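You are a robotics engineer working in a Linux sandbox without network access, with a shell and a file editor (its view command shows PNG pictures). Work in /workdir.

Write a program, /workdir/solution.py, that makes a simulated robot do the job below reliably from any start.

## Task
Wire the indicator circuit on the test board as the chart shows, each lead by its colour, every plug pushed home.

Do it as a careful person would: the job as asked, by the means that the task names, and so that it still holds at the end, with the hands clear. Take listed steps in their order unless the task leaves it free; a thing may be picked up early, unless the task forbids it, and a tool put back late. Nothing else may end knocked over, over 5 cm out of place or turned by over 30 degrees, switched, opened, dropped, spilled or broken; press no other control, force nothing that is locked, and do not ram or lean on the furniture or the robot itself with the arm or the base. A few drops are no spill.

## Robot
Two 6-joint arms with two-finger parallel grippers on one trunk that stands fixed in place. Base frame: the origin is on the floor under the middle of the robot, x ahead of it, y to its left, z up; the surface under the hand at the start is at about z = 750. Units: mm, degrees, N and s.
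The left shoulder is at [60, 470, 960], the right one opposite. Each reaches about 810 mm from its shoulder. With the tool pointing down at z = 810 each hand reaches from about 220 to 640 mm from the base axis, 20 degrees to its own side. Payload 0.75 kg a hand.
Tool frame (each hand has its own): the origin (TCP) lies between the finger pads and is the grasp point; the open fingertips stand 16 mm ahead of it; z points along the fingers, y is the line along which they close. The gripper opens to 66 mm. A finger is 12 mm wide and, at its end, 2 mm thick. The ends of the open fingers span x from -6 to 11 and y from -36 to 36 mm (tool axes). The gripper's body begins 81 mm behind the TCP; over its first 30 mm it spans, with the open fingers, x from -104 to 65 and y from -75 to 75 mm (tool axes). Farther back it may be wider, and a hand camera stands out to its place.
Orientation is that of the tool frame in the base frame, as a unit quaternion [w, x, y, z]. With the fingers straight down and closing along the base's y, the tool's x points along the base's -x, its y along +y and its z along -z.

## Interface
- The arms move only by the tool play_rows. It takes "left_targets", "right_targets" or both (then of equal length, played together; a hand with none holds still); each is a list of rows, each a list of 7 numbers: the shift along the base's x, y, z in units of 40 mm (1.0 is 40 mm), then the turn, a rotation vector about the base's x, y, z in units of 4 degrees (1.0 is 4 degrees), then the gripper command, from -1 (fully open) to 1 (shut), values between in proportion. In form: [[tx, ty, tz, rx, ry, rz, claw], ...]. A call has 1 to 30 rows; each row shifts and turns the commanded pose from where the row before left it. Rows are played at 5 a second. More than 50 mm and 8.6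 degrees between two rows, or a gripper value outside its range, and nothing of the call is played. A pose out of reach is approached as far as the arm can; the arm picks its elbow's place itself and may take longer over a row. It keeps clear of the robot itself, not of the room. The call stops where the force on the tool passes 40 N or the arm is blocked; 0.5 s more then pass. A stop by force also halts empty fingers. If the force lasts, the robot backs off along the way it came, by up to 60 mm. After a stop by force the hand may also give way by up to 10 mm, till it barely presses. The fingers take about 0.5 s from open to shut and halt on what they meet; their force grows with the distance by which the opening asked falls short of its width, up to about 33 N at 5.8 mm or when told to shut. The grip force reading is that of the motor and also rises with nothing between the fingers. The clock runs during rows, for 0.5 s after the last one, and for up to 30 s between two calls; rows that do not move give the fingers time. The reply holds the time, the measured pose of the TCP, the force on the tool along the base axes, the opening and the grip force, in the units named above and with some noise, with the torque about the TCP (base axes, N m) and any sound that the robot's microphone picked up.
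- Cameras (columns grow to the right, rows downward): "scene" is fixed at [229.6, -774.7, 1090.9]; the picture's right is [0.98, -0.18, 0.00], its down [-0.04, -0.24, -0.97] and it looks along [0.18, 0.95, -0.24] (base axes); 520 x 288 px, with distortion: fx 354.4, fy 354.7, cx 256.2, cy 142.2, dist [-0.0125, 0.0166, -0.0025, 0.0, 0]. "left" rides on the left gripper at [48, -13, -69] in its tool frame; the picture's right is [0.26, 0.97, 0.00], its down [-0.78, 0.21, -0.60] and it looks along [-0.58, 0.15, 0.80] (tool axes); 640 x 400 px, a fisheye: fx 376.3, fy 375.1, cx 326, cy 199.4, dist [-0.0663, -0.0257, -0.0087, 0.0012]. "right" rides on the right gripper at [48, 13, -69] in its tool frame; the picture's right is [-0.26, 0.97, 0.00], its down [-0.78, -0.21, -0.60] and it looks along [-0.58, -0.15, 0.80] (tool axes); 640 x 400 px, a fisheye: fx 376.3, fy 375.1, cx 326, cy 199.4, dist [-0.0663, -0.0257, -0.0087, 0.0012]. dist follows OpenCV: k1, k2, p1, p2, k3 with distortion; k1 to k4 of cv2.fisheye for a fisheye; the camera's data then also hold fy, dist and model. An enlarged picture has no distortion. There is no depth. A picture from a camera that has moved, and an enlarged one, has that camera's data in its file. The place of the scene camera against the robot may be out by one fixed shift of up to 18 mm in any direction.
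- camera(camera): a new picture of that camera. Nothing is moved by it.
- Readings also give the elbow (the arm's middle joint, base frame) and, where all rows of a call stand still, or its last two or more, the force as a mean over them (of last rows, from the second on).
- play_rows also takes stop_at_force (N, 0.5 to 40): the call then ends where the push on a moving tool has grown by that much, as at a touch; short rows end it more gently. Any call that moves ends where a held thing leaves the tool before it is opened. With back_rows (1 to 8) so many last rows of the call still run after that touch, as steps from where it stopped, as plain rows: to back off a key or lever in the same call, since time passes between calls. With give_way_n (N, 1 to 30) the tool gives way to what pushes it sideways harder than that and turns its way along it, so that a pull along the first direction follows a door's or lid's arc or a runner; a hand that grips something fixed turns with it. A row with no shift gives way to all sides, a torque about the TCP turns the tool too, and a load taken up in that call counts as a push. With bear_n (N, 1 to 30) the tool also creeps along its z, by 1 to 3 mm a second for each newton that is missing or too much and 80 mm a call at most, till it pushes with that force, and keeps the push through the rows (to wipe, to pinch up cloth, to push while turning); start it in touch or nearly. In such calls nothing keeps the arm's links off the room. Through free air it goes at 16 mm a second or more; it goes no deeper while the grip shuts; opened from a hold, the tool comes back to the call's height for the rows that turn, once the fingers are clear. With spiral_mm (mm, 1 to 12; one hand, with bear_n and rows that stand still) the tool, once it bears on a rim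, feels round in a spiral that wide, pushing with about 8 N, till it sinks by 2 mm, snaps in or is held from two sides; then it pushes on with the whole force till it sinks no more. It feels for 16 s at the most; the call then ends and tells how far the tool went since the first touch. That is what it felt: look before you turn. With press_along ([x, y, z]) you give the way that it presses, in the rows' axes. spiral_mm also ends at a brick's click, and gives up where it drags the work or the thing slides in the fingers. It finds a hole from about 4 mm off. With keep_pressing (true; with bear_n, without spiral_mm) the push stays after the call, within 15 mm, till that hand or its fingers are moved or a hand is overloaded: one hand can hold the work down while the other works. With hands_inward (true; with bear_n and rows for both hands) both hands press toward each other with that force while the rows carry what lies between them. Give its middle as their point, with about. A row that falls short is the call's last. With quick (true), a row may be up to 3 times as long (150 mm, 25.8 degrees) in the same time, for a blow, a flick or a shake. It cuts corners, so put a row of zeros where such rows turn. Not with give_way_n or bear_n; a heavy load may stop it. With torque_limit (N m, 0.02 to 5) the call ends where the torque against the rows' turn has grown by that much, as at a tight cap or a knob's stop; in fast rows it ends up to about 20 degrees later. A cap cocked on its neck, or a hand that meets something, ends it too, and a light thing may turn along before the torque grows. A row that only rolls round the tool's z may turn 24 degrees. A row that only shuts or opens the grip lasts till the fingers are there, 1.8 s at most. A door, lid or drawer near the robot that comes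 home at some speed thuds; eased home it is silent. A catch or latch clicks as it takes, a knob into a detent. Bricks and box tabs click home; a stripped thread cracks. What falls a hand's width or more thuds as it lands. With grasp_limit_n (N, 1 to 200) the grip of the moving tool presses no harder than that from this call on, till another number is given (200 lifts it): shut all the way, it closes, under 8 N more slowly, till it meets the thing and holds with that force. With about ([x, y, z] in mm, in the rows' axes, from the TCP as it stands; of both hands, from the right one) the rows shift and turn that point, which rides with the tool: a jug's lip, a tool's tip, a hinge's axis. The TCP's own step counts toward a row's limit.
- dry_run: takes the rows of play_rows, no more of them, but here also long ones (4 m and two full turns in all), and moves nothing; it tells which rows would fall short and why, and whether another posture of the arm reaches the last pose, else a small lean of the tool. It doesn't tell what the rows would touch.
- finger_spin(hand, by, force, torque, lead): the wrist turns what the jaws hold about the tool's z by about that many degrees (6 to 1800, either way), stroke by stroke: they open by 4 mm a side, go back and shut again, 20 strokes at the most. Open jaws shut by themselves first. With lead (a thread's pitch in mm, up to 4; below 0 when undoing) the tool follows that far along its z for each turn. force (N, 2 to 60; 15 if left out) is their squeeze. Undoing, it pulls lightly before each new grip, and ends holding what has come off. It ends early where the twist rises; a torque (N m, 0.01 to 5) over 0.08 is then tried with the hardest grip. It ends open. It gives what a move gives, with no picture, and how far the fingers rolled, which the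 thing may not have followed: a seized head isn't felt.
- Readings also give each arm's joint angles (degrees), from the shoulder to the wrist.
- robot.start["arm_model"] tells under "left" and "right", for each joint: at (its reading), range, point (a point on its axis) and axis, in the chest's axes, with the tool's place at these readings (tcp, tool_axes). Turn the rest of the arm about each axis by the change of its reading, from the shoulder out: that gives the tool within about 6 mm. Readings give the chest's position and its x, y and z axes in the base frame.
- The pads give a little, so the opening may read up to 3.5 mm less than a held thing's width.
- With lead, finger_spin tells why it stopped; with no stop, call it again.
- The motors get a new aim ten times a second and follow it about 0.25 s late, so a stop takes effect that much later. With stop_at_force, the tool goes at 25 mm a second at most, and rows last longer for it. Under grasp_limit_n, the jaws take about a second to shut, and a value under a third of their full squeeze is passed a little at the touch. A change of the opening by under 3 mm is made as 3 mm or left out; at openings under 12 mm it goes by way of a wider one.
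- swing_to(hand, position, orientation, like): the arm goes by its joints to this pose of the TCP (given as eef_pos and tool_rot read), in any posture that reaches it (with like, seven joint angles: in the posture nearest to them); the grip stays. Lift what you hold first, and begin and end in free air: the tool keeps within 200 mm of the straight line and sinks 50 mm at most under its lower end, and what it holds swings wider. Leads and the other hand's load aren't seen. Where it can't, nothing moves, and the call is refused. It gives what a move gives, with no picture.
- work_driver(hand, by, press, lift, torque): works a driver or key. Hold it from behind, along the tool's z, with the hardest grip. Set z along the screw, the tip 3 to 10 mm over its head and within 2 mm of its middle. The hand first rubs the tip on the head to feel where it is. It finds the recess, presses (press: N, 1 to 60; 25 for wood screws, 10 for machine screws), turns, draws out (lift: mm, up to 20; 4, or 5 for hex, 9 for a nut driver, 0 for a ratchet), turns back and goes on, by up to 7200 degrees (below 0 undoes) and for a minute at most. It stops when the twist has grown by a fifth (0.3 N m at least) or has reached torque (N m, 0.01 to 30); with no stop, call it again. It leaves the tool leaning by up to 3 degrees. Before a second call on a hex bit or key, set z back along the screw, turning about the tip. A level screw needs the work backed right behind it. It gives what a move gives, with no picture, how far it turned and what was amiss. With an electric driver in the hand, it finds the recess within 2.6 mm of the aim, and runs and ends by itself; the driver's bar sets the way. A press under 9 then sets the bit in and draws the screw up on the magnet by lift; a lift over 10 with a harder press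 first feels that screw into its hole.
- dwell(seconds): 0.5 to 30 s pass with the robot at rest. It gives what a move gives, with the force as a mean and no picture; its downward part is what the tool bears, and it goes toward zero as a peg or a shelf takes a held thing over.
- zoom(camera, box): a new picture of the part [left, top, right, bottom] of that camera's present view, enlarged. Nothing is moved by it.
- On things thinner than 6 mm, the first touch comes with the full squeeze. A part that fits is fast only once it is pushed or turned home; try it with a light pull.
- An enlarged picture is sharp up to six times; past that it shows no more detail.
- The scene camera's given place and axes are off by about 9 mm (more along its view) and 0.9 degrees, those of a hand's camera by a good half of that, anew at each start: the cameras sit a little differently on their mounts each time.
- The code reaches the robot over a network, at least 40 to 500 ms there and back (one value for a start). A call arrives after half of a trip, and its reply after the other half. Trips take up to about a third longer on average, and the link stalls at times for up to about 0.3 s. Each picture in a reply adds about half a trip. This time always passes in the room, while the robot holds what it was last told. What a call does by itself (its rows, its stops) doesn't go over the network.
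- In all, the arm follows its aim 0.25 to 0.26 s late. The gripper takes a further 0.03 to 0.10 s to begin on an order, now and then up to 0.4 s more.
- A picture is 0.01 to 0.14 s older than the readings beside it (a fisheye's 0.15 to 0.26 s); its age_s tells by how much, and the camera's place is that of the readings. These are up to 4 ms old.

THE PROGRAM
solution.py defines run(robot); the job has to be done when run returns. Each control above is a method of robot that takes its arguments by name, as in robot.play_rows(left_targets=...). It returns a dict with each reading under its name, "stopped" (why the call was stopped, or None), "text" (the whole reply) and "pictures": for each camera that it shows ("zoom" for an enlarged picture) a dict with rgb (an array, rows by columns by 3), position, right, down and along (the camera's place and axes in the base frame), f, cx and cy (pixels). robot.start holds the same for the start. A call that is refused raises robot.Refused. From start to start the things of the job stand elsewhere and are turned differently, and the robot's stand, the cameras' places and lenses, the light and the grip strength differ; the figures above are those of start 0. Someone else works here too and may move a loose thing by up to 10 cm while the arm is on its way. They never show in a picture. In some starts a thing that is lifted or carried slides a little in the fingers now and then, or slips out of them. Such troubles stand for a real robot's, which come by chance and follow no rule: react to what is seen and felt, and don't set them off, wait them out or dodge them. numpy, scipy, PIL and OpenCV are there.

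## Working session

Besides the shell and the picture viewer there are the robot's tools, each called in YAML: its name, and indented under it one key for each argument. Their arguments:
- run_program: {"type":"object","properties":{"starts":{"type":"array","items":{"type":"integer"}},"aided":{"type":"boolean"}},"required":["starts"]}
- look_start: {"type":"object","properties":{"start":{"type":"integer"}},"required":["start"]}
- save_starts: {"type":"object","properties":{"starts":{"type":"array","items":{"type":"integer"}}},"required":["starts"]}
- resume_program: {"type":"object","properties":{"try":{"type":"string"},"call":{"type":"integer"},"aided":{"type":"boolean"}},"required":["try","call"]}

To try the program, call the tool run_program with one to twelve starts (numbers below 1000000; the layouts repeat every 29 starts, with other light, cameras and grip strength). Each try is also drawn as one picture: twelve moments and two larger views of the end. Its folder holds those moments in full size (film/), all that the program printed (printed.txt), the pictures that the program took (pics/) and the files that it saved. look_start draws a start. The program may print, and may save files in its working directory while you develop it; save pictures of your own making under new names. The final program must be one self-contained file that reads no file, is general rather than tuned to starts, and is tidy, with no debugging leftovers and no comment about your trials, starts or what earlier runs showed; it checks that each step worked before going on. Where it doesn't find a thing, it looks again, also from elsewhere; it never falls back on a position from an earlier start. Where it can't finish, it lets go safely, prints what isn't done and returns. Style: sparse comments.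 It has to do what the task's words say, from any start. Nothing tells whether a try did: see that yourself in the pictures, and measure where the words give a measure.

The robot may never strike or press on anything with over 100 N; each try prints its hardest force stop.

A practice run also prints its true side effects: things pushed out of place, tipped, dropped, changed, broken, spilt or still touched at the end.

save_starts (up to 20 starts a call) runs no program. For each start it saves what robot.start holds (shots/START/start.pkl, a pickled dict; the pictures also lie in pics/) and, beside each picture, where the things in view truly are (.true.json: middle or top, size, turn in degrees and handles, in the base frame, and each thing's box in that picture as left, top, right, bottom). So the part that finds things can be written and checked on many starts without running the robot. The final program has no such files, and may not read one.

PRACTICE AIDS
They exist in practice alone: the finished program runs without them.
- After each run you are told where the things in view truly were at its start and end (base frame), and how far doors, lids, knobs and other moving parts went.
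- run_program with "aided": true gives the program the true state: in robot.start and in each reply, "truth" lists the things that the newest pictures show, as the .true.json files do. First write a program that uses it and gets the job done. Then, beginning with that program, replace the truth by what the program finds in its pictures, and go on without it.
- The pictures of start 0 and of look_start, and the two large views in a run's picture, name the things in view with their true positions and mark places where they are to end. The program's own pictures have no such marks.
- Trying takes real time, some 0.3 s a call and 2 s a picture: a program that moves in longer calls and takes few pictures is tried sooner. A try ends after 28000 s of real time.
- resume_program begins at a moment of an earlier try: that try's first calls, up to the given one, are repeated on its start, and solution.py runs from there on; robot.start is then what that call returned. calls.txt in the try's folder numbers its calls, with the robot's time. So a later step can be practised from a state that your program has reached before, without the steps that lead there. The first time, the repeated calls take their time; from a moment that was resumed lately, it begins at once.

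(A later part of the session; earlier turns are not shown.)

```bash
cd /workdir && cat src/d_plug.py
```

```text
from c_board import *

# ---------------------------------------------------------------- the plugs

COLOURS = ("red", "yellow", "green", "blue")
RADIUS, PIN_RADIUS = 6.04, 1.66
# Along the plug's axis from the middle of its barrel, the pin ahead.
TAIL, BACK, FACE, TIP = -23.3, -13.15, 13.0, 26.85


def balanced(view):
    """The picture with its colour cast taken out."""
    rgb = blur(view.rgb, 0.7)
    few = rgb[::4, ::4].reshape(-1, 3)
    top = few.max(1)
    pale = few[(few.min(1) > 0.6 * top) & (top > 0.5 * np.percentile(top, 95)) & (top < 250)]
    if len(pale) < 100:
        return rgb
    cast = np.median(pale / pale.mean(1, keepdims=True), 0)
    return rgb / cast.astype(np.float32)


def tint(rgb, colour):
    """How strongly each pixel shows a lead's colour, in grey levels."""
    r, g, b = np.moveaxis(rgb, -1, 0)
    if colour == "red":
        value = r - np.maximum(g, b) - 1.5 * np.maximum(g - b, 0)
    elif colour == "yellow":
        value = np.minimum(r, g) - b - np.maximum(np.maximum(r - g, 0.9 * g - r), 0)
    elif colour == "green":
        value = g - 0.5 * (np.maximum(r, b) + r) - 2 * np.maximum(b - 0.85 * g, 0)
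    else:
        value = b - 0.5 * (np.maximum(r, g) + r) - 2 * np.maximum(g - 0.8 * b, 0)
    return np.maximum(value, 0).astype(np.float32)


def colour_mask(rgb, colour, share=0.2):
    value = tint(rgb, colour)
    return ((value > share * rgb.max(-1)) & (value > 12)).astype(np.uint8)


def disc(size):
    return cv2.getStructuringElement(cv2.MORPH_ELLIPSE, (int(size) | 1, int(size) | 1))


def other_leads(rgb, colour, margin):
    """Where leads of the other colours show."""
    others = np.max([colour_mask(rgb, other, 0.3) for other in COLOURS if other != colour], 0)
    return cv2.dilate(cv2.morphologyEx(others, cv2.MORPH_OPEN, disc(2)), disc(2 * margin))


def whole_mask(rgb, colour, crossing, mm):
    """What has a colour, with highlights and crossing leads bridged; mm is a millimetre in pixels."""
    mask = colour_mask(rgb, colour)
    mask |= colour_mask(rgb, colour, 0.1) & cv2.dilate(mask, disc(12 * mm)) & (rgb.max(-1) > 190)
    bridged = cv2.morphologyEx(mask, cv2.MORPH_CLOSE, disc(11 * mm)) & crossing
    return cv2.morphologyEx(mask | bridged, cv2.MORPH_CLOSE, disc(max(3 * mm, 3)))


class Plug:
    def __init__(self, centre, axis, quality=0.0):
        self.centre, self.axis, self.quality = np.asarray(centre, float), unit(axis), quality

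    def at(self, along):
        return self.centre + np.multiply.outer(along, self.axis)

    def moved(self, T):
        return Plug(apply(T, self.centre), T[:3, :3] @ self.axis, self.quality)

    def varied(self, basis, x):
        """Shifted by x[:3] and tipped by x[3:5] degrees toward the last two axes of a basis."""
        return Plug(self.centre + basis @ x[:3], self.axis + basis[:, 1:] @ np.radians(x[3:5]))

    def basis(self, up):
        aside = unit(np.cross(up, self.axis))
        return np.stack([self.axis, aside, np.cross(self.axis, aside)], 1)


class Silhouette:
    """Pieces of the outline of a plug that is given in the camera's frame."""

    def __init__(self, plug):
        self.plug = plug
        across = (plug.centre @ plug.axis) * plug.axis - plug.centre
        self.distance = np.linalg.norm(across)
        self.toward = across / self.distance
        self.aside = np.cross(plug.axis, self.toward)

    def flanks(self, along, radius, weight=1.0):
        along, radius, weight = (np.tile(v, 2) for v in np.broadcast_arrays(along, radius, weight))
        side = np.repeat([1.0, -1.0], len(along) // 2)[:, None]
        cos = np.minimum(radius[:, None] / self.distance, 0.99)
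        normal = cos * self.toward + side * np.sqrt(1 - cos ** 2) * self.aside
        return self.plug.at(along) + radius[:, None] * normal, np.tile(self.plug.axis, (len(side), 1)), normal, weight

    def rim(self, along, radius, across, weight=1.0):
        ahead = np.sign(along) * self.plug.axis
        u = np.concatenate([across, np.negative(across)])[:, None]
        depth = np.sqrt(1 - u ** 2) * np.sign(self.plug.at(along) @ ahead)
        points = self.plug.at(along) + radius * (u * self.aside + depth * self.toward)
        return points, np.tile(self.aside, (len(u), 1)), np.tile(ahead, (len(u), 1)), np.full(len(u), weight)

    def body(self, gripped=1.0, front=1.0):
        along = np.linspace(-11.6, 12.1, 12)
        return joined(self.flanks(along, RADIUS, np.where(np.abs(along) < 9, gripped, 1.0)),
                      self.rim(FACE, RADIUS, np.linspace(0.4, 0.8, 5), front),
                      self.rim(BACK, RADIUS, np.linspace(0.72, 0.84, 3)),
                      self.flanks(np.linspace(-15.8, -22.3, 5), np.linspace(3.54, 2.8, 5)))

    def pin(self):
        return joined(self.flanks(np.linspace(16.5, 24.5, 8), PIN_RADIUS), self.rim(TIP - 0.2, 0.8, [0.15, 0.45]))


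def joined(*parts):
    return [np.concatenate(part) for part in zip(*parts)]


def fineness(view, plug):
    return float(np.clip(view.focal[0] / np.linalg.norm(plug.centre) / 3.0, 1.0, 4.0))


def fit_lying(view, value, hidden, guess, up):
    """Refines a loose plug, given in the camera's frame, on the tint of its colour."""
    basis = guess.basis(up)
    level = max(np.percentile(sample(value, view.project(guess.at(np.linspace(-12, 12, 25)))[None]), 70), 12.0)
    body = Trace(view, value, lambda x: Silhouette(guess.varied(basis, x)).body(), 0.2 * level,
                 scale=fineness(view, guess), hidden=hidden)
    reaches = np.array([6, 4, 2.5, 2]) * np.clip(view.focal[0] / np.linalg.norm(guess.centre) / 2, 1, [1.8, 1.5, 1, 1])
    plug = guess.varied(basis, fit([body], np.zeros(5), [8, 8, 8, 25, 10], reaches)[0])
    ends = sample(value, view.project(plug.at(np.array([[-16.0, -19, -22], [19, 22, 25]])))) > 0.4 * level
    plug.quality = body.matched(1.0).sum() / max(body.seen.sum(), 0.65 * len(body.seen))
    plug.quality *= 0.7 + 0.3 * (ends[0].mean() - ends[1].mean())
    return plug


def find_plugs(view, colour, likely):
    """The loose plugs of one colour in a picture, in the base frame, surest first."""
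    pose, rgb = view.pose, balanced(view)
    mm = view.focal[0] / max(pose[2, 3] - TABLE, 90)
    value, crossing = tint(rgb, colour), other_leads(rgb, colour, 1 + 0.4 * mm)
    mask = whole_mask(rgb, colour, crossing, mm) * (view.hidden < 0.5)
    depth, hidden = cv2.distanceTransform(mask, cv2.DIST_L2, 5), np.maximum(view.hidden, crossing)
    up = pose[2, :3]

    def on_table(px):
        rays = view.rays(px)
        return rays * np.clip((TABLE + RADIUS - pose[2, 3]) / np.minimum(rays @ up, -0.05), 60, 900)[..., None]

    found, done = [], np.zeros(mask.shape, bool)
    peaks = np.argwhere((depth >= cv2.dilate(depth, np.ones((7, 7)))) & (depth > 2.5))[:, ::-1]
    for u, v in sorted(peaks.tolist(), key=lambda p: -depth[p[1], p[0]]):
        if done[v, u]:
            continue
        point = on_table(np.array([u, v], float))
        nearer = RADIUS * view.focal[0] / np.linalg.norm(point) / depth[v, u]
        if not 0.45 < nearer < 1.8 or not likely(apply(pose, point * min(1.0, 1.1 * nearer))):
            continue
        labels = cv2.connectedComponents((depth > 0.72 * depth[v, u]).astype(np.uint8))[1]
        blob = labels == labels[v, u]
        done |= blob
        spots = on_table(np.argwhere(blob)[:, ::-1].astype(float))
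        if len(spots) < 5:
            continue
        middle = spots.mean(0)
        axis = np.linalg.svd(spots - middle, full_matrices=False)[2][0]
        best = max((fit_lying(view, value, hidden, Plug(middle * share + way * axis, way * axis), up)
                    for share in {1.0, min(1.0, round(1.1 * nearer, 1))} for way in (1, -1)),
                   key=lambda plug: plug.quality).moved(pose)
        if best.quality > 0.55 and all(np.linalg.norm(best.centre - other.centre) > 10 for other in found):
            found.append(best)
    return sorted(found, key=lambda plug: -plug.quality)


class CloseUp:
    """A near view in which to refine a plug of one colour; to_camera is from the frame the plug is given in."""

    def __init__(self, view, to_camera, colour, guess, gripped=1.0, bare=True):
        self.view, self.to_camera, self.gripped, self.bare = view, to_camera, gripped, bare
        rgb = balanced(view)
        self.scale = fineness(view, guess.moved(to_camera))
        self.purity = blur(tint(rgb, colour) / (rgb.max(2) + 15), 0.5 * self.scale)
        self.shade = np.log(rgb + 20)
        self.hidden = (other_leads(rgb, colour, 1.5 * self.scale) * (gripped == 1)).astype(np.float32)

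    def refine(self, guess, up, spread, tries):
        basis, spread = guess.basis(up), np.array(spread, float)

        def outline(x):
            return Silhouette(guess.varied(basis, x).moved(self.to_camera))

        body = Trace(self.view, self.purity, lambda x: outline(x).body(self.gripped, 1.0 if self.bare else 0.3), 0.08,
                     scale=self.scale, hidden=self.hidden)
        pin = Trace(self.view, self.shade, lambda x: outline(x).pin(), 0.2, scale=self.scale, hidden=self.hidden)
        x = max(tries, key=lambda x: body.step(x, 2.5) - 0.02 * np.sum(np.square(x / spread)))
        x, _ = fit([body], x, spread, [4, 3, 2], np.zeros(5))
        x, _ = fit([body, pin] if self.bare else [body], x, spread, [2, 1.5, 1.2], np.zeros(5))
        plug = guess.varied(basis, x)
        plug.quality, plug.merit = body.share(1.0), np.mean([body.share(limit) for limit in (0.25, 0.4, 0.6, 1.0)])
        return plug

    def deepen(self, plug, up, spread):
        """The best of the fits that start nearer and farther along the line of sight, which one view tells worst."""
        sight = unit(plug.centre - inverse(self.to_camera)[:3, 3])
        tries = variations((-0.75, 0, 0.75), (-0.4, 0, 0.4))
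        fits = [self.refine(Plug(plug.centre + by * sight, plug.axis), up, spread, tries) for by in (-3, 0, 3, 6)]
        return self.refine(max(fits, key=lambda fitted: fitted.merit), up, spread, [np.zeros(5)])


def variations(along, aside, tipped=(0,)):
    return [np.array([a, b, 0, 0, c]) for a in along for b in aside for c in tipped]


def fit_held(view, mount, colour, guess, anchored=False, bare=True):
    """The plug between the fingers, in the tool frame; an anchored one may only have slid along its axis."""
    normal = unit(np.cross([0.0, 1.0, 0.0], guess.axis))
    near = CloseUp(view, inverse(mount), colour, guess, 0.3, bare)
    if anchored:
        return near.refine(guess, normal, [4, 0.8, 0.15, 2, 0.4], variations(np.arange(-8, 4.1, 0.75), (-0.7, 0, 0.7)))
    spread = [8, 0.8, 2.5, 2, 12]
    tries = variations(np.arange(-15, 15.1, 0.75), (-0.7, 0, 0.7), range(-24, 25, 12))
    return near.deepen(near.refine(guess, normal, spread, tries), normal, spread)


def fit_loose(view, colour, guess):
    """The plug that lies near a guess."""
    near = CloseUp(view, inverse(view.pose), colour, guess)
    return near.refine(guess, UP, [8, 8, 4, 12, 8], variations(np.arange(-7, 7.1), np.arange(-6, 6.1)))


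def fit_standing(view, colour, socket):
    """The plug that stands in a socket."""
    guess, toward = Plug(socket + FACE * UP, -UP), unit((view.pose[:3, 3] - socket) * [1, 1, 0])
    near = CloseUp(view, inverse(view.pose), colour, guess, bare=False)
    return near.refine(guess, toward, [8, 2, 0.5, 3, 1], variations(np.arange(-13, 2.1), np.arange(-2, 2.1)))
```

```bash
cd /workdir && cat src/e_kin.py src/f_rig.py
```

```text
from d_plug import *

# ---------------------------------------------------------------- arm kinematics

UPPER_ARM, FOREARM, HAND, BEND = 305.85, 300.0, 199.7, 11.23
LOWEST = np.array([-175.0, -104.0, 2.0, -175.0, -105.0, -175.0])
HIGHEST = np.array([175.0, 70.0, 178.0, 175.0, 126.0, 175.0])


def shoulder_of(side):
    return np.array([60.0, -470.0 * side, 960.0])


def chain(side, q):
    """Elbow, wrist and tool frame at joint angles q; side is 1 for the right arm, -1 for the left."""
    base = rot_z(side * q[0])
    forearm = base @ rot_y(q[1] + q[2])
    R = forearm @ rot_z(side * q[3]) @ rot_y(q[4]) @ rot_z(side * q[5])
    elbow = shoulder_of(side) + UPPER_ARM * (base @ rot_y(q[1] + BEND))[:, 2]
    wrist = elbow + FOREARM * forearm[:, 2]
    return elbow, wrist, frame(R, wrist + HAND * R[:, 2])


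def joints_for(side, T):
    """Joint angles that give tool frame T, elbow up and wrist bent forward; the arm is stretched if T is too far."""
    w = T[:3, 3] - HAND * T[:3, 2] - shoulder_of(side)
    span = np.clip(np.linalg.norm(w), 60.0, UPPER_ARM + FOREARM - 0.01)
    pitch = angle_between(UP, w)
    upper = np.degrees(np.arccos((UPPER_ARM ** 2 + span ** 2 - FOREARM ** 2) / (2 * UPPER_ARM * span)))
    lower = np.degrees(np.arccos((FOREARM ** 2 + span ** 2 - UPPER_ARM ** 2) / (2 * FOREARM * span)))
    M = (rot_z(heading(w)) @ rot_y(pitch + lower)).T @ T[:3, :3]
    return np.array([side * heading(w), pitch - upper - BEND, upper + lower + BEND, side * heading(M[:, 2]),
                     angle_between(UP, M[:, 2]), side * heading([-M[2, 0], M[2, 1]])])


def jacobian(side, q, point=None):
    """Rows: shift of a point of the hand (the TCP if none is given) and turn, per degree of each joint."""
    elbow, wrist, T = chain(side, q)
    base = rot_z(side * q[0])
    forearm = base @ rot_y(q[1] + q[2])
    axes = np.array([side * UP, base[:, 1], base[:, 1], side * forearm[:, 2],
                     (forearm @ rot_z(side * q[3]))[:, 1], side * T[:3, 2]])
    origins = np.array([shoulder_of(side), shoulder_of(side), elbow, wrist, wrist, wrist])
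    point = T[:3, 3] if point is None else point
    return np.hstack([np.radians(np.cross(axes, point - origins)), axes]).T
from e_kin import *

# ---------------------------------------------------------------- room for the hand

# Boxes in the board's frame: base plate, modules, the parts behind them, chart.
FIXTURES = np.array([[[-42, -227, -45], [110, 227, -28]], [[-29, -216, -45], [29, 216, 0]],
                     [[40, -227, -45], [112, 227, 60]], [[115, -245, -45], [330, 245, 330]]], float)
STANDING_PLUG = np.array([[-7, -7, 0], [7, 7, 48]], float)
# Where the plugged leads arch over the sockets.
ARCHES = np.array([[-30, -210, 0], [40, 210, 110]], float)


def spaced(a, b, count):
    return np.linspace(np.array(a, float), np.array(b, float), count)


def hand_points(width):
    """Points on the hand in the tool frame, and how many of the first ones belong to the fingers."""
    y = width / 2
    fingers = [spaced([x0, y + y0, 16], [x1, y + y1, -14], 6)
               for x0, x1 in ((-1.4, -12.1), (8.6, 14.4)) for y0, y1 in ((0, 0), (2, 16))]
    fingers += [spaced([x0, y + y0, -14], [x1, y + y1, -52], 5)
                for x0, x1 in ((-12.1, -24), (14.4, 26)) for y0, y1 in ((0, 0), (16, 27))]
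    body = [spaced([x, 0, -81], [x, 75, -81], 6) for x in (-32, 32)]
    body += [spaced([x, 0, z], [x, 30, z], 3) for x, z in ((66, -72), (66, -105), (-104, -92), (-104, -135), (-70, -90))]
    body += [spaced([x, side, -120], [x, side, -230], 3) for x, side in ((-48, 20), (48, 20), (0, 52))]
    fingers, body = (np.concatenate(part + [p * [1, -1, 1] for p in part]) for part in (fingers, body))
    return np.concatenate([fingers, body]), len(fingers)


def box_distance(points, boxes):
    gaps = np.maximum(boxes[:, 0] - points[:, None], points[:, None] - boxes[:, 1])
    return (np.linalg.norm(np.maximum(gaps, 0), axis=2) + np.minimum(gaps.max(2), 0)).min(1)


# ---------------------------------------------------------------- the robot

# Per arm the readings are off by six joint offsets and a small shift and turn of the hand.
READING_DOUBT = [2, 2, 2, 3.5, 2.5, 3.5, 1.5, 1.5, 1.5, 0.7, 0.7, 0.7]
# Half the band within which friction holds each joint while its command moves.
SLACK = np.array([0.1, 0.55, 0.42, 0.1, 0.05, 0.15])
# N m for each degree by which a joint trails its command.
STIFFNESS = np.array([1.2, 3.6, 3.9, 0.5, 1.2, 0.4])


class Stopped(Exception):
    """A move ended early: the hand met something or lost its load."""


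class Rig:
    """The robot, with a running estimate of the board's place and of both arms' reading errors."""

    def __init__(self, robot):
        self.robot, self.reply = robot, robot.start
        self.state = np.r_[480.0, 0.0, SOCKET_HEIGHT, np.zeros(25)]
        self.doubt = np.diag(np.square([200, 200, 0.5, 20] + 2 * READING_DOUBT))
        self.seated = {}
        self.arms = [Arm(self, "right", slice(4, 16)), Arm(self, "left", slice(16, 28))]

    def board(self, state=None):
        state = self.state if state is None else state
        return frame(rot_z(state[3]), state[:3])

    def socket(self, index):
        return apply(self.board(), SOCKETS[index])

    def learn(self, arm, q, sighting, gate=40.0):
        """Kalman step on a sighting of the board at joint readings q; False if it is too far from belief."""
        def misfit(state):
            T = inverse(arm.placed(q, state) @ arm.mount) @ self.board(state)
            return np.r_[apply(sighting.frame, sighting.pivot) - apply(T, sighting.pivot),
                         turn_of(sighting.frame[:3, :3] @ T[:3, :3].T)]

        noise = 4 * np.linalg.inv(sighting.information) + np.diag(np.repeat([0.7, 0.6], 3) ** 2)
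        state = self.state
        for _ in range(3):
            miss = misfit(state)
            H = np.zeros((6, len(state)))
            for i in np.r_[0:4, arm.errors]:
                H[:, i] = (miss - misfit(state + 0.01 * np.eye(len(state))[i])) / 0.01
            surprise = miss + H @ (state - self.state)
            weight = np.linalg.inv(H @ self.doubt @ H.T + noise)
            gain = self.doubt @ H.T @ weight
            state = self.state + gain @ surprise
        if surprise @ weight @ surprise > gate:
            return False
        self.state, self.doubt = state, self.doubt - gain @ H @ self.doubt
        self.doubt[arm.errors, arm.errors] += np.diag(np.square(READING_DOUBT)) * 2e-4
        arm.trim = np.eye(4)
        return True

    def clearance(self, poses, width, load=None, boxes=()):
        """Least distance of the hand and its load from the board, and of all but the fingers from the table."""
        points, fingers = hand_points(width)
        if load is not None:
            points = np.concatenate([load.at(np.linspace(TAIL, TIP, 6)), points])
            fingers += 6
        placed = np.array([apply(T, points) for T in poses])
        boxes = np.array([*FIXTURES, *boxes, *(SOCKETS[i] + STANDING_PLUG for i in self.seated)])
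        room = box_distance(apply(inverse(self.board()), placed.reshape(-1, 3)), boxes)
        return min(room.min(), placed[:, fingers:, 2].min() - TABLE)


class Arm:
    def __init__(self, rig, name, errors):
        self.rig, self.name, self.errors = rig, name, errors
        self.side = 1 if name == "right" else -1
        self.command = self.read()
        self.lens = View(rig.reply["pictures"][name])
        self.mount = inverse(self.read()) @ self.lens.pose
        self.grip = -1.0
        self.drift, self.push = np.zeros(6), STILL
        self.trim = np.eye(4)
        self.load = None

    def reading(self, name):
        return self.rig.reply[f"{self.name}_{name}"]

    def read(self):
        w, *xyz = self.reading("tool_rot")
        return frame(Rotation.from_quat([*xyz, w]).as_matrix(), self.reading("eef_pos"))

    def joints(self):
        return joints_for(self.side, self.read())

    def width(self):
        return max(float(self.reading("gripper_width")), 0.0)

    def hand_error(self, state):
        e = state[self.errors]
        return frame(turn(e[9:]), e[6:9])

    def placed(self, q, state=None):
        """Where the tool truly is when the joints read q."""
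        state = self.rig.state if state is None else state
        return chain(self.side, q + state[self.errors][:6])[2] @ self.hand_error(state)

    def pose(self):
        return self.placed(self.joints()) @ self.trim

    def aim(self, T):
        """The joint readings at which the tool truly is at T."""
        state = self.rig.state
        return joints_for(self.side, T @ inverse(self.hand_error(state) @ self.trim)) - state[self.errors][:6]

    def margin(self, T):
        """Degrees left before a joint limit, a stretched elbow or a straight wrist."""
        q = self.aim(T)
        return min(np.min(q - LOWEST), np.min(HIGHEST - q), q[2] - 24, q[4] - 8)

    # ---- pictures

    def picture(self, box=None):
        robot = self.rig.robot
        if box is None:
            return View(robot.camera(camera=self.name)["pictures"][self.name])
        return View(robot.zoom(camera=self.name, box=[int(v) for v in box])["pictures"]["zoom"])

    def locate(self, view):
        view.pose = self.pose() @ self.mount
        view.hidden = finger_mask(view, self.mount, self.width())
        return view

    def look(self, box=None):
        return self.locate(self.picture(box))

    # ---- moves

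    def play(self, commands, still=1, **options):
        rows = []
        for T in commands:
            shift, spin = T[:3, 3] - self.command[:3, 3], turn_of(T[:3, :3] @ self.command[:3, :3].T)
            count = int(max(np.linalg.norm(shift) / 40, np.linalg.norm(spin) / 8)) + 1
            rows += [np.r_[shift / 40 / count, spin / 4 / count, self.grip].tolist()] * count
            self.command = T
        rows += [[0.0] * 6 + [self.grip]] * still
        for first in range(0, len(rows), 30):
            self.rig.reply = self.rig.robot.play_rows(**{self.name + "_targets": rows[first:first + 30]}, **options)
            if self.rig.reply["stopped"]:
                self.command, self.drift, self.push = self.read(), np.zeros(6), STILL
                raise Stopped(self.rig.reply["stopped"])

    def sag(self):
        """How far the joints trail their commands, apart from friction."""
        return wrap(joints_for(self.side, self.command) - self.joints()) - SLACK * self.drift

    def leading(self, q, trend):
        """The command for joint angles q that leads each joint through its friction the way it is going."""
        self.drift = np.clip(self.drift + trend, -1, 1)
        return chain(self.side, q + SLACK * self.drift)[2]

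    def follow(self, path, sag=None):
        """Plays a path of joint readings."""
        sag = self.sag() if sag is None else sag
        self.push = STILL
        steps = np.diff(np.vstack([self.joints(), path]), axis=0)
        self.play([self.leading(q + sag, step / 0.15) for q, step in zip(path, steps)])

    def slide(self, goal, sag=None):
        """Straight to a pose."""
        start = self.pose()
        shift, spin = goal[:3, 3] - start[:3, 3], turn_of(goal[:3, :3] @ start[:3, :3].T)
        count = int(max(np.linalg.norm(shift) / 10, np.linalg.norm(spin) / 4)) + 1
        self.follow([self.aim(frame(turn(spin * t) @ start[:3, :3], start[:3, 3] + shift * t))
                     for t in np.linspace(0, 1, count + 1)[1:]], sag)

    def bear(self, point, sag, shift=STILL, force=STILL, spin=STILL):
        """Shifts a point of the hand a little, sparing the sticky elbow; then turns about it and pushes with a force."""
        error = self.rig.state[self.errors][:6]
        last = self.joints() + error
        J = jacobian(self.side, last, apply(chain(self.side, last)[2], point))
        nimble = np.linalg.pinv(np.vstack([J[:3], 0.3 * J[3:]]) * [1, 1, 0, 1, 1, 1])[:, :3]
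        T = chain(self.side, last + nimble @ shift)[2]
        count = int(max(np.linalg.norm(force - self.push) / 4, np.linalg.norm(spin))) + 1
        self.drift[2] = 0.0
        commands = []
        for t in np.linspace(0, 1, count + 1):
            q, push = joints_for(self.side, nudged(T, np.r_[STILL, t * spin], point)), (1 - t) * self.push + t * force
            strain = np.degrees(0.001) * (push @ J[:3]) / STIFFNESS
            commands.append(self.leading(q - error + sag + strain, (q - last + nimble @ unit(push)) / 0.06))
            last = q
        self.push = force
        self.play(commands)

    def at(self, point):
        return apply(self.pose(), point)

    def settle(self, point, target):
        """Brings a point of the hand to a place in the air a few mm away."""
        for _ in range(5):
            miss = target - self.at(point)
            if np.linalg.norm(miss[:2]) < 1.0 and abs(miss[2]) < 1.5:
                break
            self.bear(point, self.sag(), miss)

    def route(self, goal):
        """Joint readings along the lowest way to a pose that keeps clear of the board and the table."""
        start = self.pose()
        a, b = self.aim(start), self.aim(goal)
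        count = int(max(np.abs(a - b).max() / 3.5, np.linalg.norm(goal[:3, 3] - start[:3, 3]) / 15)) + 4
        t = np.linspace(0, 1, count + 1)[1:]
        t = 0.5 * t + 0.25 * (1 - np.cos(np.pi * t))
        swept = [self.placed(a + s * (b - a)) @ self.trim for s in t]
        line = start[:3, 3] + np.outer(t, goal[:3, 3] - start[:3, 3])
        bump = np.clip(np.minimum(t, 1 - t) / 0.3, 0, 1)
        wanted = min(22.0, self.room([start]) - 2, self.room([goal]) - 2)
        lowest = min(start[2, 3], goal[2, 3]) - 3
        best = None
        for rise in (0, 20, 45, 80, 130):
            for straight in (1.0, 0.5, 0.0):
                poses = [shifted(T, straight * (p - T[:3, 3]) + rise * k * UP) for T, p, k in zip(swept, line, bump)]
                path = np.array([self.aim(T) for T in poses])
                smooth = np.abs(np.diff(np.vstack([a, path]), axis=0)).max() < 14
                fault = (max(wanted - self.room(poses), 0) + max(lowest - min(T[2, 3] for T in poses), 0)
                         + 5 * max(min(self.margin(start), 0) - 3 - min(map(self.margin, poses)), 0) + 100 * (not smooth))
                if fault == 0:
                    return path
                if best is None or fault < best[0]:
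                    best = fault, path
        return best[1]

    def room(self, poses):
        return self.rig.clearance(poses, self.width(), self.load, [ARCHES] if self.rig.seated else [])

    def travel(self, goal):
        self.trim = np.eye(4)
        self.follow(self.route(goal))

    def open_to(self, width):
        grip = float(np.clip(1 - width / 33.0, -1, 1))
        if grip != self.grip:
            self.grip, self.load = grip, None
            self.play([], 3)

    def shut(self):
        self.grip = 1.0
        self.play([], 4)

    def rest(self):
        return frame(attitude(0, 0), [260, -330 * self.side, 1050])

    def park(self):
        self.travel(self.rest())

    def parked(self):
        return np.linalg.norm(self.pose()[:3, 3] - self.rest()[:3, 3]) < 50
```

```bash
cd /workdir && cat src/g_sight.py
```

```text
from f_rig import *

# ---------------------------------------------------------------- looking round

# Chart: the terminals' dots in the board's frame.
DOTS = SOCKETS * [1, 100 / 112, 1] + [182.5, 0, 156]
# A direction in the camera's frame that the fingers leave free.
CLEAR_GAZE = unit([0.0, -0.3, 1.0])
WIDE, NARROW = 66.0, 23.0
# A plug whose barrel is this near to its socket is home; short of the last tight stretch it stands 4 mm proud.
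HOME = 1.6


class Unfinished(Exception):
    """A step failed in a way that calls for another look or another way."""


def search_board(views, guess, reach, yaws, heights, taken=(), count=4):
    fits = [Sighting(views, T, [10, 3], [8, 5, 3, 2, 1.5], taken)
            for T in board_candidates(views[0], guess, reach, yaws, heights, count)]
    return max(fits, key=lambda sighting: sighting.merit, default=None)


def sight_board(arm, views, spread=(4, 1.5)):
    """Fits the board near where it is believed to be and learns from it; None if it doesn't show well."""
    rig = arm.rig
    sighting = Sighting(views, rig.board(), spread, [7, 5, 3, 2, 1.5, 1.2], list(rig.seated))
    if sighting.matched < 0.7 * sighting.expected:
        other = search_board(views, rig.board(), (22, 22), (-4, 0, 4), (-12, -6, 0, 6, 12), list(rig.seated), 2)
        if other is not None and other.merit > sighting.merit:
            sighting = other
    if not (sighting.sound and rig.learn(arm, arm.joints(), sighting)):
        return None
    for view in views:
        arm.locate(view)
    return sighting


def gazing(arm, target, distance, R, gaze=CLEAR_GAZE):
    """The tool frame of orientation R from which the camera has a target along a gaze of its own."""
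    return frame(R, target - R @ apply(arm.mount, gaze * distance))


def feasible(arm, poses, width=WIDE, margin=3.0, room=20.0):
    return min(map(arm.margin, poses)) > margin and arm.rig.clearance(poses, width) > room


def view_board(arm, guess, turned=0.0):
    """Takes the hand to where its camera has the row of modules in view."""
    for aside in np.arange(70, 260, 30):
        target = apply(guess, [0, -aside * arm.side, 0])
        T = gazing(arm, target, 330, attitude(heading(guess[:3, 0]) + turned * arm.side, 4))
        if arm.margin(T) > 3:
            break
    arm.travel(T)
    return arm.picture()


def find_board(rig):
    """Finds the board with each hand's camera, and each camera's place on its hand."""
    firsts = {arm: (View(rig.robot.start["pictures"][arm.name]), arm.width(), arm.pose()) for arm in rig.arms}
    for arm in rig.arms:
        arm.park()
    known = False
    for arm in rig.arms:
        first, width, pose = firsts[arm]
        views = [(first, width), (arm.picture(), arm.width())]
        mount = fit_mount(views, arm.mount)[0]
        first.pose, first.hidden = pose @ mount, finger_mask(first, mount, width)
        if not known:
            rough = search_board([first], rig.board(), (130, 190), range(-15, 16, 3), (-10, 2, 14, 26))
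            if rough is not None and rough.sound:
                T = first.pose @ rough.frame
                rig.state[[0, 1, 3]] = T[0, 3], T[1, 3], heading(T[:3, 0])
        for shift, turned in ((0, 0), (-40, 15), (40, -10), (0, 30)):
            view = view_board(arm, shifted(rig.board(), [shift, 0, 0]), turned)
            views.append((view, arm.width()))
            arm.mount = fit_mount(views, mount)[0]
            reach = (44, 50) if known else (90, 150)
            sighting = search_board([arm.locate(view)], rig.board(), reach, range(-12, 13, 3), (-20, -8, 4, 16, 28), count=5)
            if sighting is not None and sighting.sound and rig.learn(arm, arm.joints(), sighting):
                break
        else:
            raise Unfinished("the test board was not found")
        known = True
        arm.park()


def read_chart(rig):
    """The pair of sockets for each colour, from the coloured dots at the chart's terminals."""
    votes = np.zeros((len(DOTS), len(COLOURS)))
    patch = np.array([[0.3 * z, y, z] for y in np.arange(-12, 12.1) for z in np.arange(-14, 12.1)])
    for turned, lean in ((8, 46), (20, 54), (0, 40)):
        for arm in rig.arms:
            for aside in np.arange(80, 260, 30):
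                target = apply(rig.board(), [0, -aside * arm.side, 0])
                T = frame(attitude(turned * arm.side, lean), target + [-75, 0, 125])
                if feasible(arm, [T]):
                    break
            arm.travel(T)
            view = arm.look()
            sight_board(arm, [view])
            rgb, px = balanced(view), view.pixels(apply(rig.board(), DOTS[:, None] + patch))
            for k, colour in enumerate(COLOURS):
                votes[:, k] += np.sum(sample(colour_mask(rgb, colour), px) * view.shows(px), 1)
            arm.park()
        ranked = np.sort(votes, 1)
        pairs = {colour: np.flatnonzero(votes.argmax(1) == k).tolist() for k, colour in enumerate(COLOURS)}
        if all(len(pair) == 2 for pair in pairs.values()) and np.all(ranked[:, -1] > 2 * ranked[:, -2] + 25):
            return pairs
    raise Unfinished("the chart could not be read")


def overlook(arm, target, azimuths, distance=290.0):
    """A reachable pose from which the camera looks straight down on a place; None if there is none."""
    for azimuth in azimuths:
        T = gazing(arm, target, distance, attitude(azimuth, 22, 180))
        if feasible(arm, [T]):
            return T
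    return None


def use(rig, arm):
    """Clears the other arm out of this one's way."""
    for other in rig.arms:
        if other is not arm and not other.parked():
            other.park()


def loose_plugs(rig, view, colour):
    def likely(point):
        x, y, z = apply(inverse(rig.board()), point)
        return point[2] < TABLE + 110 and not (x > 112 and abs(y) < 250)

    def seated(plug):
        return any(np.linalg.norm(plug.centre - rig.socket(i) - FACE * UP) < 16 for i in rig.seated)

    return [plug for plug in find_plugs(view, colour, likely)
            if TABLE - 25 < plug.centre[2] < TABLE + 110 and not seated(plug)]


def merged(plugs):
    """The surest of each cluster of finds."""
    kept = []
    for plug in sorted(plugs, key=lambda plug: -plug.quality):
        if all(np.linalg.norm((plug.centre - other.centre)[:2]) > 30 for other in kept):
            kept.append(plug)
    return kept


def survey(rig, wanted, hints=()):
    """Looks down on the hinted places, then along the table, till it has so many loose plugs of each colour."""
    def row(x, first, azimuths):
        return [(apply(rig.board(), [x, y, TABLE - SOCKET_HEIGHT]), azimuths) for y in np.arange(first, 401, 100)]

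    found = {colour: [] for colour in wanted}
    hinted = [(np.array([min(x, rig.state[0] - 120), y, TABLE]), (90, 60, 120, 30, 0)) for x, y, _ in hints]
    for stops in (hinted + row(-150, -300, (90, 60, 120)), row(-70, -350, (60, 30, 0)), row(-230, -350, (120, 90, 150))):
        for target, azimuths in stops:
            for arm in sorted(rig.arms, key=lambda arm: (arm.parked(), arm.side * target[1])):
                T = overlook(arm, target, np.multiply(azimuths, arm.side))
                if T is not None and arm.side * target[1] < 200:
                    break
            else:
                continue
            use(rig, arm)
            arm.open_to(WIDE)
            arm.travel(T)
            view = arm.look()
            sight_board(arm, [view])
            found = {colour: merged(plugs + loose_plugs(rig, view, colour)) for colour, plugs in found.items()}
            if all(sum(plug.quality > 0.8 for plug in found[colour]) >= count for colour, count in wanted.items()):
                break
        if all(len(found[colour]) >= count for colour, count in wanted.items()):
            break
    return {colour: found[colour][:count] for colour, count in wanted.items()}


def take_bearings(arm, box):
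    """Reckons the hand from a look at the board; gives an enlarged view and whether the board showed."""
    rig = arm.rig
    views = [arm.look(), arm.look(box)]
    sighting = sight_board(arm, views)
    SEEN[0] = sighting  #D
    if sighting is not None:
        arm.trim = inverse(arm.placed(arm.joints())) @ rig.board() @ inverse(arm.mount @ sighting.frame)
    return arm.locate(views[1]), sighting is not None


def box_round(arm, point, size):
    """The part of the hand camera's view that is so many mm wide round a place."""
    x = apply(inverse(arm.pose() @ arm.mount), point)
    half = float(np.clip(0.5 * size * arm.lens.focal[0] / np.linalg.norm(x), 60, 150))
    middle = np.clip(arm.lens.project(x), half, arm.lens.size - half)
    return [*(middle - half), *(middle + half)]


def standing_gap(view, colour, socket):
    """How far the plug in a socket is from home; None if no plug of that colour shows there."""
    plug = fit_standing(view, colour, socket)
    log('stands', DBG['n'], colour, (plug.at(FACE) - socket).round(1), round(plug.quality, 2), tp(colour, socket))  #D
    return plug.at(FACE)[2] - socket[2] if plug.quality > 0.5 else None


def inspect_socket(rig, index, colour):
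    """The gap of the plug in a socket, from as many sides as it takes to see it home; None if it is empty."""
    target, gaps = rig.socket(index) + 12 * UP, []
    for turned, lean in ((10, 40), (-15, 46), (35, 34)):
        for arm in sorted(rig.arms, key=lambda arm: arm.side * target[1]):
            T = gazing(arm, target, 190, attitude(rig.state[3] + turned * arm.side, lean))
            if feasible(arm, [T]):
                use(rig, arm)
                arm.open_to(WIDE)
                arm.travel(T)
                view, sighted = take_bearings(arm, box_round(arm, target, 110))
                gap = standing_gap(view, colour, rig.socket(index))
                if gap is not None and sighted and gap < HOME:
                    return gap
                gaps += [] if gap is None else [gap]
                break
    return float(np.median(gaps)) if gaps else None
```

```bash
cd /workdir && cat src/h_hand.py
```

```text
from g_sight import *

# ---------------------------------------------------------------- taking a plug

# The middle of a gripped barrel in the tool frame.
PAD = np.array([2.3, 0.0, 10.9])
CLOSE_UP = [200, 0, 460, 260]


def pitch_of(plug):
    """The slope of a plug that rests on something, pin up positive; 0 for one that lies flat."""
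    pitch = 90 - angle_between(plug.axis, UP)
    return pitch if abs(pitch) > 9 else 0.0


def grasp_frame(plug, lean):
    """The tool frame that takes a barrel from above, leaning toward the pin."""
    R = attitude(heading(plug.axis), lean + pitch_of(plug), 180)
    return frame(R, plug.centre - R @ PAD)


def gripped(lean):
    return Plug(PAD, [np.cos(np.radians(lean)), 0.0, np.sin(np.radians(lean))])


def hovering(T):
    return shifted(T, 25 * UP - 45 * T[:3, 2])


def can_grasp(arm, plug, lean, margin=2.0):
    T = grasp_frame(plug, lean)
    return (feasible(arm, [shifted(T, 3 * UP), shifted(T, 15 * UP), shifted(T, 35 * UP)], NARROW, margin, 1.0)
            and feasible(arm, [hovering(T)], NARROW, 1.0, 8.0))


def find_again(arm, colour, plug):
    seen = min(loose_plugs(arm.rig, arm.look(), colour), key=lambda p: np.linalg.norm(p.centre - plug.centre), default=None)
    if seen is None or np.linalg.norm((seen.centre - plug.centre)[:2]) > 45 or angle_between(seen.axis, plug.axis) > 45:
        raise Unfinished(f"a {colour} plug is no longer where it was")
    log('seen', DBG['n'], seen.centre, seen.axis, round(seen.quality, 2), tp(colour, seen.centre))  #D
    return seen


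def look_closely(arm, colour, plug):
    view = arm.look(CLOSE_UP)
    tries = variations(np.arange(-7, 7.1), np.arange(-6, 6.1))
    for first in (True, False):
        seen = fit_near(view, inverse(view.pose), colour, plug, UP, [8, 8, 4, 12, 8], tries)
        log('close', DBG['n'], seen.centre, seen.axis, round(seen.quality, 2))  #D
        if seen.quality > 0.65:
            return seen
        if first:
            plug = find_again(arm, colour, plug)
    return plug


def touch_down(arm, point, floor):
    """Lowers the hand until it rests on something or a point of it is down at a floor; gives the arm's sag."""
    start, sag = arm.at(point), arm.sag()
    heights = [start[2]]
    while len(heights) < 12 and heights[-1] > floor and not (len(heights) > 2 and heights[-3] - heights[-1] < 1.0):
        arm.bear(point, sag, (start - arm.at(point)) * [1, 1, 0] - 1.5 * UP, -0.5 * UP)
        heights.append(arm.at(point)[2])
    log('touch', np.round(np.array(heights) - floor, 1), arm.reading('ft_force'))  #D
    return sag


def holding(arm):
    return arm.grip > 0.9 and 9.0 < arm.width() < 12.8


def see_load(arm, colour, view=None, known=False):
    """Measures how the plug sits in the fingers; a known seat is given up only for a clearly better fit."""
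    for _ in range(2):
        view = view or arm.look(CLOSE_UP)
        load = fit_held(view, arm.mount, colour, arm.load)
        if known:
            kept = fit_held(view, arm.mount, colour, arm.load, anchored=True)
            log('   free', load.centre.round(1), round(angle_between(load.axis, UP), 1), round(load.quality, 2), 'kept', round(kept.quality, 2))  #D
            load = kept if kept.quality > load.quality - 0.15 else load
        if holding(arm) and load.quality > 0.45:
            arm.load = load
            return
        log('load?', DBG['n'], arm.width(), load.centre, load.axis, round(load.quality, 2))  #D
        view, arm.load = None, load if load.quality > 0.3 else arm.load
    raise Unfinished(f"a {colour} plug is not properly in the fingers")


def take(arm, colour, plug, lean):
    """Grips a loose plug by its barrel and lifts it a little."""
    use(arm.rig, arm)
    arm.open_to(WIDE)
    arm.travel(hovering(grasp_frame(plug, lean)))
    plug = find_again(arm, colour, plug)
    arm.open_to(NARROW)
    heights = [28, 15]
    for _ in range(6):
        if not can_grasp(arm, plug, lean, 0.0):
            raise Unfinished(f"a {colour} plug has turned out of reach")
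        height = heights.pop(0) if heights else 15
        before = plug
        arm.slide(shifted(grasp_frame(plug, lean), height * UP))
        plug = look_closely(arm, colour, plug)
        if heights or np.linalg.norm((plug.centre - before.centre)[:2]) > 5 or angle_between(plug.axis, before.axis) > 9:
            continue
        arm.settle(PAD, plug.centre + 7 * UP)
        plug = look_closely(arm, colour, plug)
        if np.linalg.norm((plug.centre - arm.at(PAD))[:2]) < 3.5:
            break
    sag = touch_down(arm, PAD, plug.centre[2] - 3)
    log('down', arm.at(PAD) - plug.centre)  #D
    arm.shut()
    arm.load = gripped(lean)
    arm.slide(shifted(arm.pose(), 35 * UP), sag)
    see_load(arm, colour)
    log('held', DBG['n'], arm.width(), arm.load.centre, round(angle_between(arm.load.axis, UP), 1), round(arm.load.quality, 2))  #D


def lay_down(arm, place, lean):
    """Lays the held plug flat on the table."""
    R = attitude(heading(place.axis), lean, 180)
    T = frame(R, place.centre - R @ arm.load.centre)
    T = shifted(T, max(place.centre[2] - RADIUS - apply(T, arm.load.at(np.array([TAIL, TIP])))[:, 2].min(), 0) * UP)
    arm.travel(shifted(T, 30 * UP))
    arm.slide(shifted(T, 8 * UP))
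    sag = touch_down(arm, arm.load.centre, place.centre[2] - 2)
    arm.open_to(NARROW)
    arm.slide(shifted(arm.pose(), 50 * UP), sag)


# ---------------------------------------------------------------- plugging in

# Where to feel for a socket, along and across the camera's line of sight; along it the pin's place is less sure.
DABS = 1.5 * np.array([[0, 0, 0], [1, 0, 0], [-1, 0, 0], [0, 1, 0], [0, -1, 0], [2, 0, 0], [-2, 0, 0],
                       [1, 1, 0], [-1, -1, 0], [1, -1, 0], [-1, 1, 0]])
# Tilts, ahead and aside, to try on a pin that binds.
ROCKING = np.array([[0, 0], [2, 0], [-2, 0], [0, 2], [0, -2], [4, 1], [-4, -1], [2, -2], [-2, 2], [6, 0], [-6, 0]])


def plugging_frame(load, socket, azimuth, height):
    """The tool frame that has the held plug upright, its tip at a height over a socket."""
    R = attitude(azimuth, angle_between(load.axis, UP))
    R = aligning(R @ load.axis, -UP) @ R
    return frame(R, socket + height * UP - R @ load.at(TIP))


def backed(T, distance, rise=0.0):
    return shifted(T, rise * UP - distance * unit(T[:3, 2] * [1, 1, 0]))


def plugging_azimuth(arm, load, index):
    """The handiest way to face a socket with a held plug; None if this arm can't."""
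    rig = arm.rig
    for azimuth in sorted(range(-30, 56, 5), key=lambda a: abs(a - 8)):
        azimuth = azimuth * arm.side + rig.state[3]
        home = plugging_frame(load, rig.socket(index), azimuth, FACE - TIP)
        if feasible(arm, [home, shifted(home, 35 * UP), backed(home, 70, 28)], NARROW, 3.0, 1.0):
            return azimuth
    return None


def check_load(arm, colour, known=True):
    """Looks at the board and the held plug together and gives the plug's place."""
    view, sighted = take_bearings(arm, CLOSE_UP)
    see_load(arm, colour, view, known)
    report(arm, colour, arm.load)  #D
    if abs((arm.load.centre - PAD) @ arm.load.axis) > 9 or not 34 < angle_between(arm.load.axis, UP) < 72:
        raise Unfinished(f"a {colour} plug has slid in the fingers")
    return arm.load.moved(arm.pose())


def gap_of(arm, index):
    """How far the held plug's barrel is from a socket, by the readings."""
    return arm.at(arm.load.at(FACE))[2] - arm.rig.socket(index)[2]


def seen_gap(arm, colour, index):
    """The same from a look, which shows whether the plug has slid under the push."""
    log('   read gap', round(gap_of(arm, index), 1))  #D
    arm.load = fit_held(take_bearings(arm, CLOSE_UP)[0], arm.mount, colour, arm.load, anchored=True, bare=False)
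    report(arm, colour, arm.load)  #D
    if not holding(arm):
        raise Unfinished(f"a {colour} plug has slipped from the fingers")
    return gap_of(arm, index)


def line_up(arm, colour, index, azimuth):
    """Brings the pin's tip a little over a socket, the plug upright."""
    for height in (12, 9, 9):
        arm.slide(plugging_frame(arm.load, arm.rig.socket(index), azimuth, height))
        plug = check_load(arm, colour)
        miss = plug.at(TIP) - arm.rig.socket(index)
        if np.linalg.norm(miss[:2]) < 4 and 5 < miss[2] < 16 and angle_between(plug.axis, -UP) < 2:
            break


def find_hole(arm, index, azimuth):
    """Dabs the pin down on and round a socket's place till it sinks in; gives the arm's sag, or None."""
    socket, tip, sag = arm.rig.socket(index), arm.load.at(TIP), arm.sag()
    for height in (6, 3.5):
        arm.bear(tip, sag, socket + height * UP - arm.at(tip))
        sag = (sag + arm.sag()) / 2
    for spot in socket + DABS @ rot_z(azimuth).T:
        if arm.at(tip)[2] < socket[2] + 1:
            arm.bear(tip, sag, spot + 2 * UP - arm.at(tip))
        trace = [arm.at(tip) - socket]  #D
        arm.bear(tip, sag, spot - 0.5 * UP - arm.at(tip), -2 * UP)
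        for _ in range(4):
            before = arm.at(tip)[2]
            trace.append(arm.at(tip) - socket)  #D
            if before < socket[2] - 4:
                log('   hole', *[t.round(1) for t in trace])  #D
                return sag
            arm.bear(tip, sag, force=-5 * UP)
            if arm.at(tip)[2] > min(before - 0.6, socket[2] - 1.5):
                break
        log('   dab', *[t.round(1) for t in trace], (arm.at(tip) - socket).round(1))  #D
    return None


def press_home(arm, colour, index, azimuth, sag):
    """Pushes the plug down, rocking it ever farther while it binds, till its barrel rests on the socket."""
    upright = plugging_frame(arm.load, STILL, azimuth, 0)[:3, :3]
    ahead, aside = rot_z(azimuth).T[:2]
    best, stalls, looks = np.zeros(2), 0, 0
    gap = gap_of(arm, index)
    for _ in range(40):
        tilt = np.clip(best + ROCKING[stalls], -7, 7)
        lean = tilt[0] * ahead + tilt[1] * aside
        force = 0.5 * lean - (8 if gap > 8.5 and not stalls else min(14 + stalls, 19)) * UP
        spin = turn_of(turn(np.cross(UP, lean)) @ upright @ arm.pose()[:3, :3].T)
        arm.bear(arm.load.at(TIP - 3), sag, force=force, spin=spin)
        before, gap = gap, gap_of(arm, index)
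        log('   press', tilt, round(-force[2]), 'gap', round(gap, 1), (arm.at(arm.load.at(TIP)) - arm.rig.socket(index))[:2].round(1), turn_of(arm.pose()[:3, :3] @ upright.T).round(1), arm.reading('ft_force'), sound(arm.rig))  #D
        best, stalls = (tilt, 0) if gap < before - 0.7 else (best, stalls + 1)
        if gap < HOME and stalls or gap < -1 or stalls == len(ROCKING):
            gap, looks, stalls = seen_gap(arm, colour, index), looks + 1, 0
            if gap < HOME or looks == 4:
                break
    arm.bear(PAD, sag)
    return gap < HOME


def draw_out(arm, index, sag):
    """Pulls the held plug straight up out of a socket."""
    for pull in range(4, 27, 2):
        if gap_of(arm, index) > 8:
            break
        arm.bear(arm.load.at(TIP - 3), sag, force=pull * UP)
    arm.slide(shifted(arm.pose(), max(26 - gap_of(arm, index), 0) * UP), sag)


def plug_in(arm, colour, index):
    """Brings the held plug in from the front, under any leads that arch there, pushes it home and lets go."""
    rig = arm.rig
    azimuth = plugging_azimuth(arm, arm.load, index)
    if azimuth is None:
        raise Unfinished(f"a {colour} plug sits awkwardly in the fingers")
    DBG['i'] = index  #D
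    arm.travel(backed(plugging_frame(arm.load, rig.socket(index), azimuth, 16), 65))
    for _ in range(4):
        check_load(arm, colour, known=False)
        line_up(arm, colour, index, azimuth)
        free = arm.sag()
        sag = find_hole(arm, index, azimuth)
        if sag is not None and press_home(arm, colour, index, azimuth, sag):
            rig.seated[index] = colour
            arm.open_to(NARROW + 3)
            arm.slide(backed(arm.pose(), 75, 25))
            return
        log('!! again', sag is not None)  #D
        draw_out(arm, index, free)
        arm.slide(backed(plugging_frame(arm.load, rig.socket(index), azimuth, 16), 50))
    raise Unfinished(f"a {colour} plug would not go into its socket")


def unplug(rig, index, gap):
    """Takes a standing plug out of its socket; gives the arm that holds it."""
    colour, load = rig.seated.pop(index), gripped(38)
    DBG['i'] = index  #D
    for arm in sorted(rig.arms, key=lambda arm: arm.side * rig.socket(index)[1]):
        azimuth = plugging_azimuth(arm, load, index)
        if azimuth is not None:
            break
    else:
        raise Unfinished(f"a {colour} plug can't be reached in its socket")
    use(rig, arm)
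    arm.open_to(NARROW + 3)
    T = plugging_frame(load, rig.socket(index), azimuth, FACE - TIP + gap + 2)
    arm.travel(backed(T, 70, 20))
    for distance, rise in ((30, 8), (12, 5), (0, 3)):
        take_bearings(arm, CLOSE_UP)
        arm.slide(backed(T, distance, rise))
    arm.settle(PAD, apply(T, PAD))
    sag = arm.sag()
    arm.shut()
    arm.load = Plug(rig.socket(index) + (FACE + gap) * UP, -UP).moved(inverse(arm.pose()))
    draw_out(arm, index, sag)
    check_load(arm, colour, known=False)
    arm.slide(backed(arm.pose(), 65, 5))
    return arm
```

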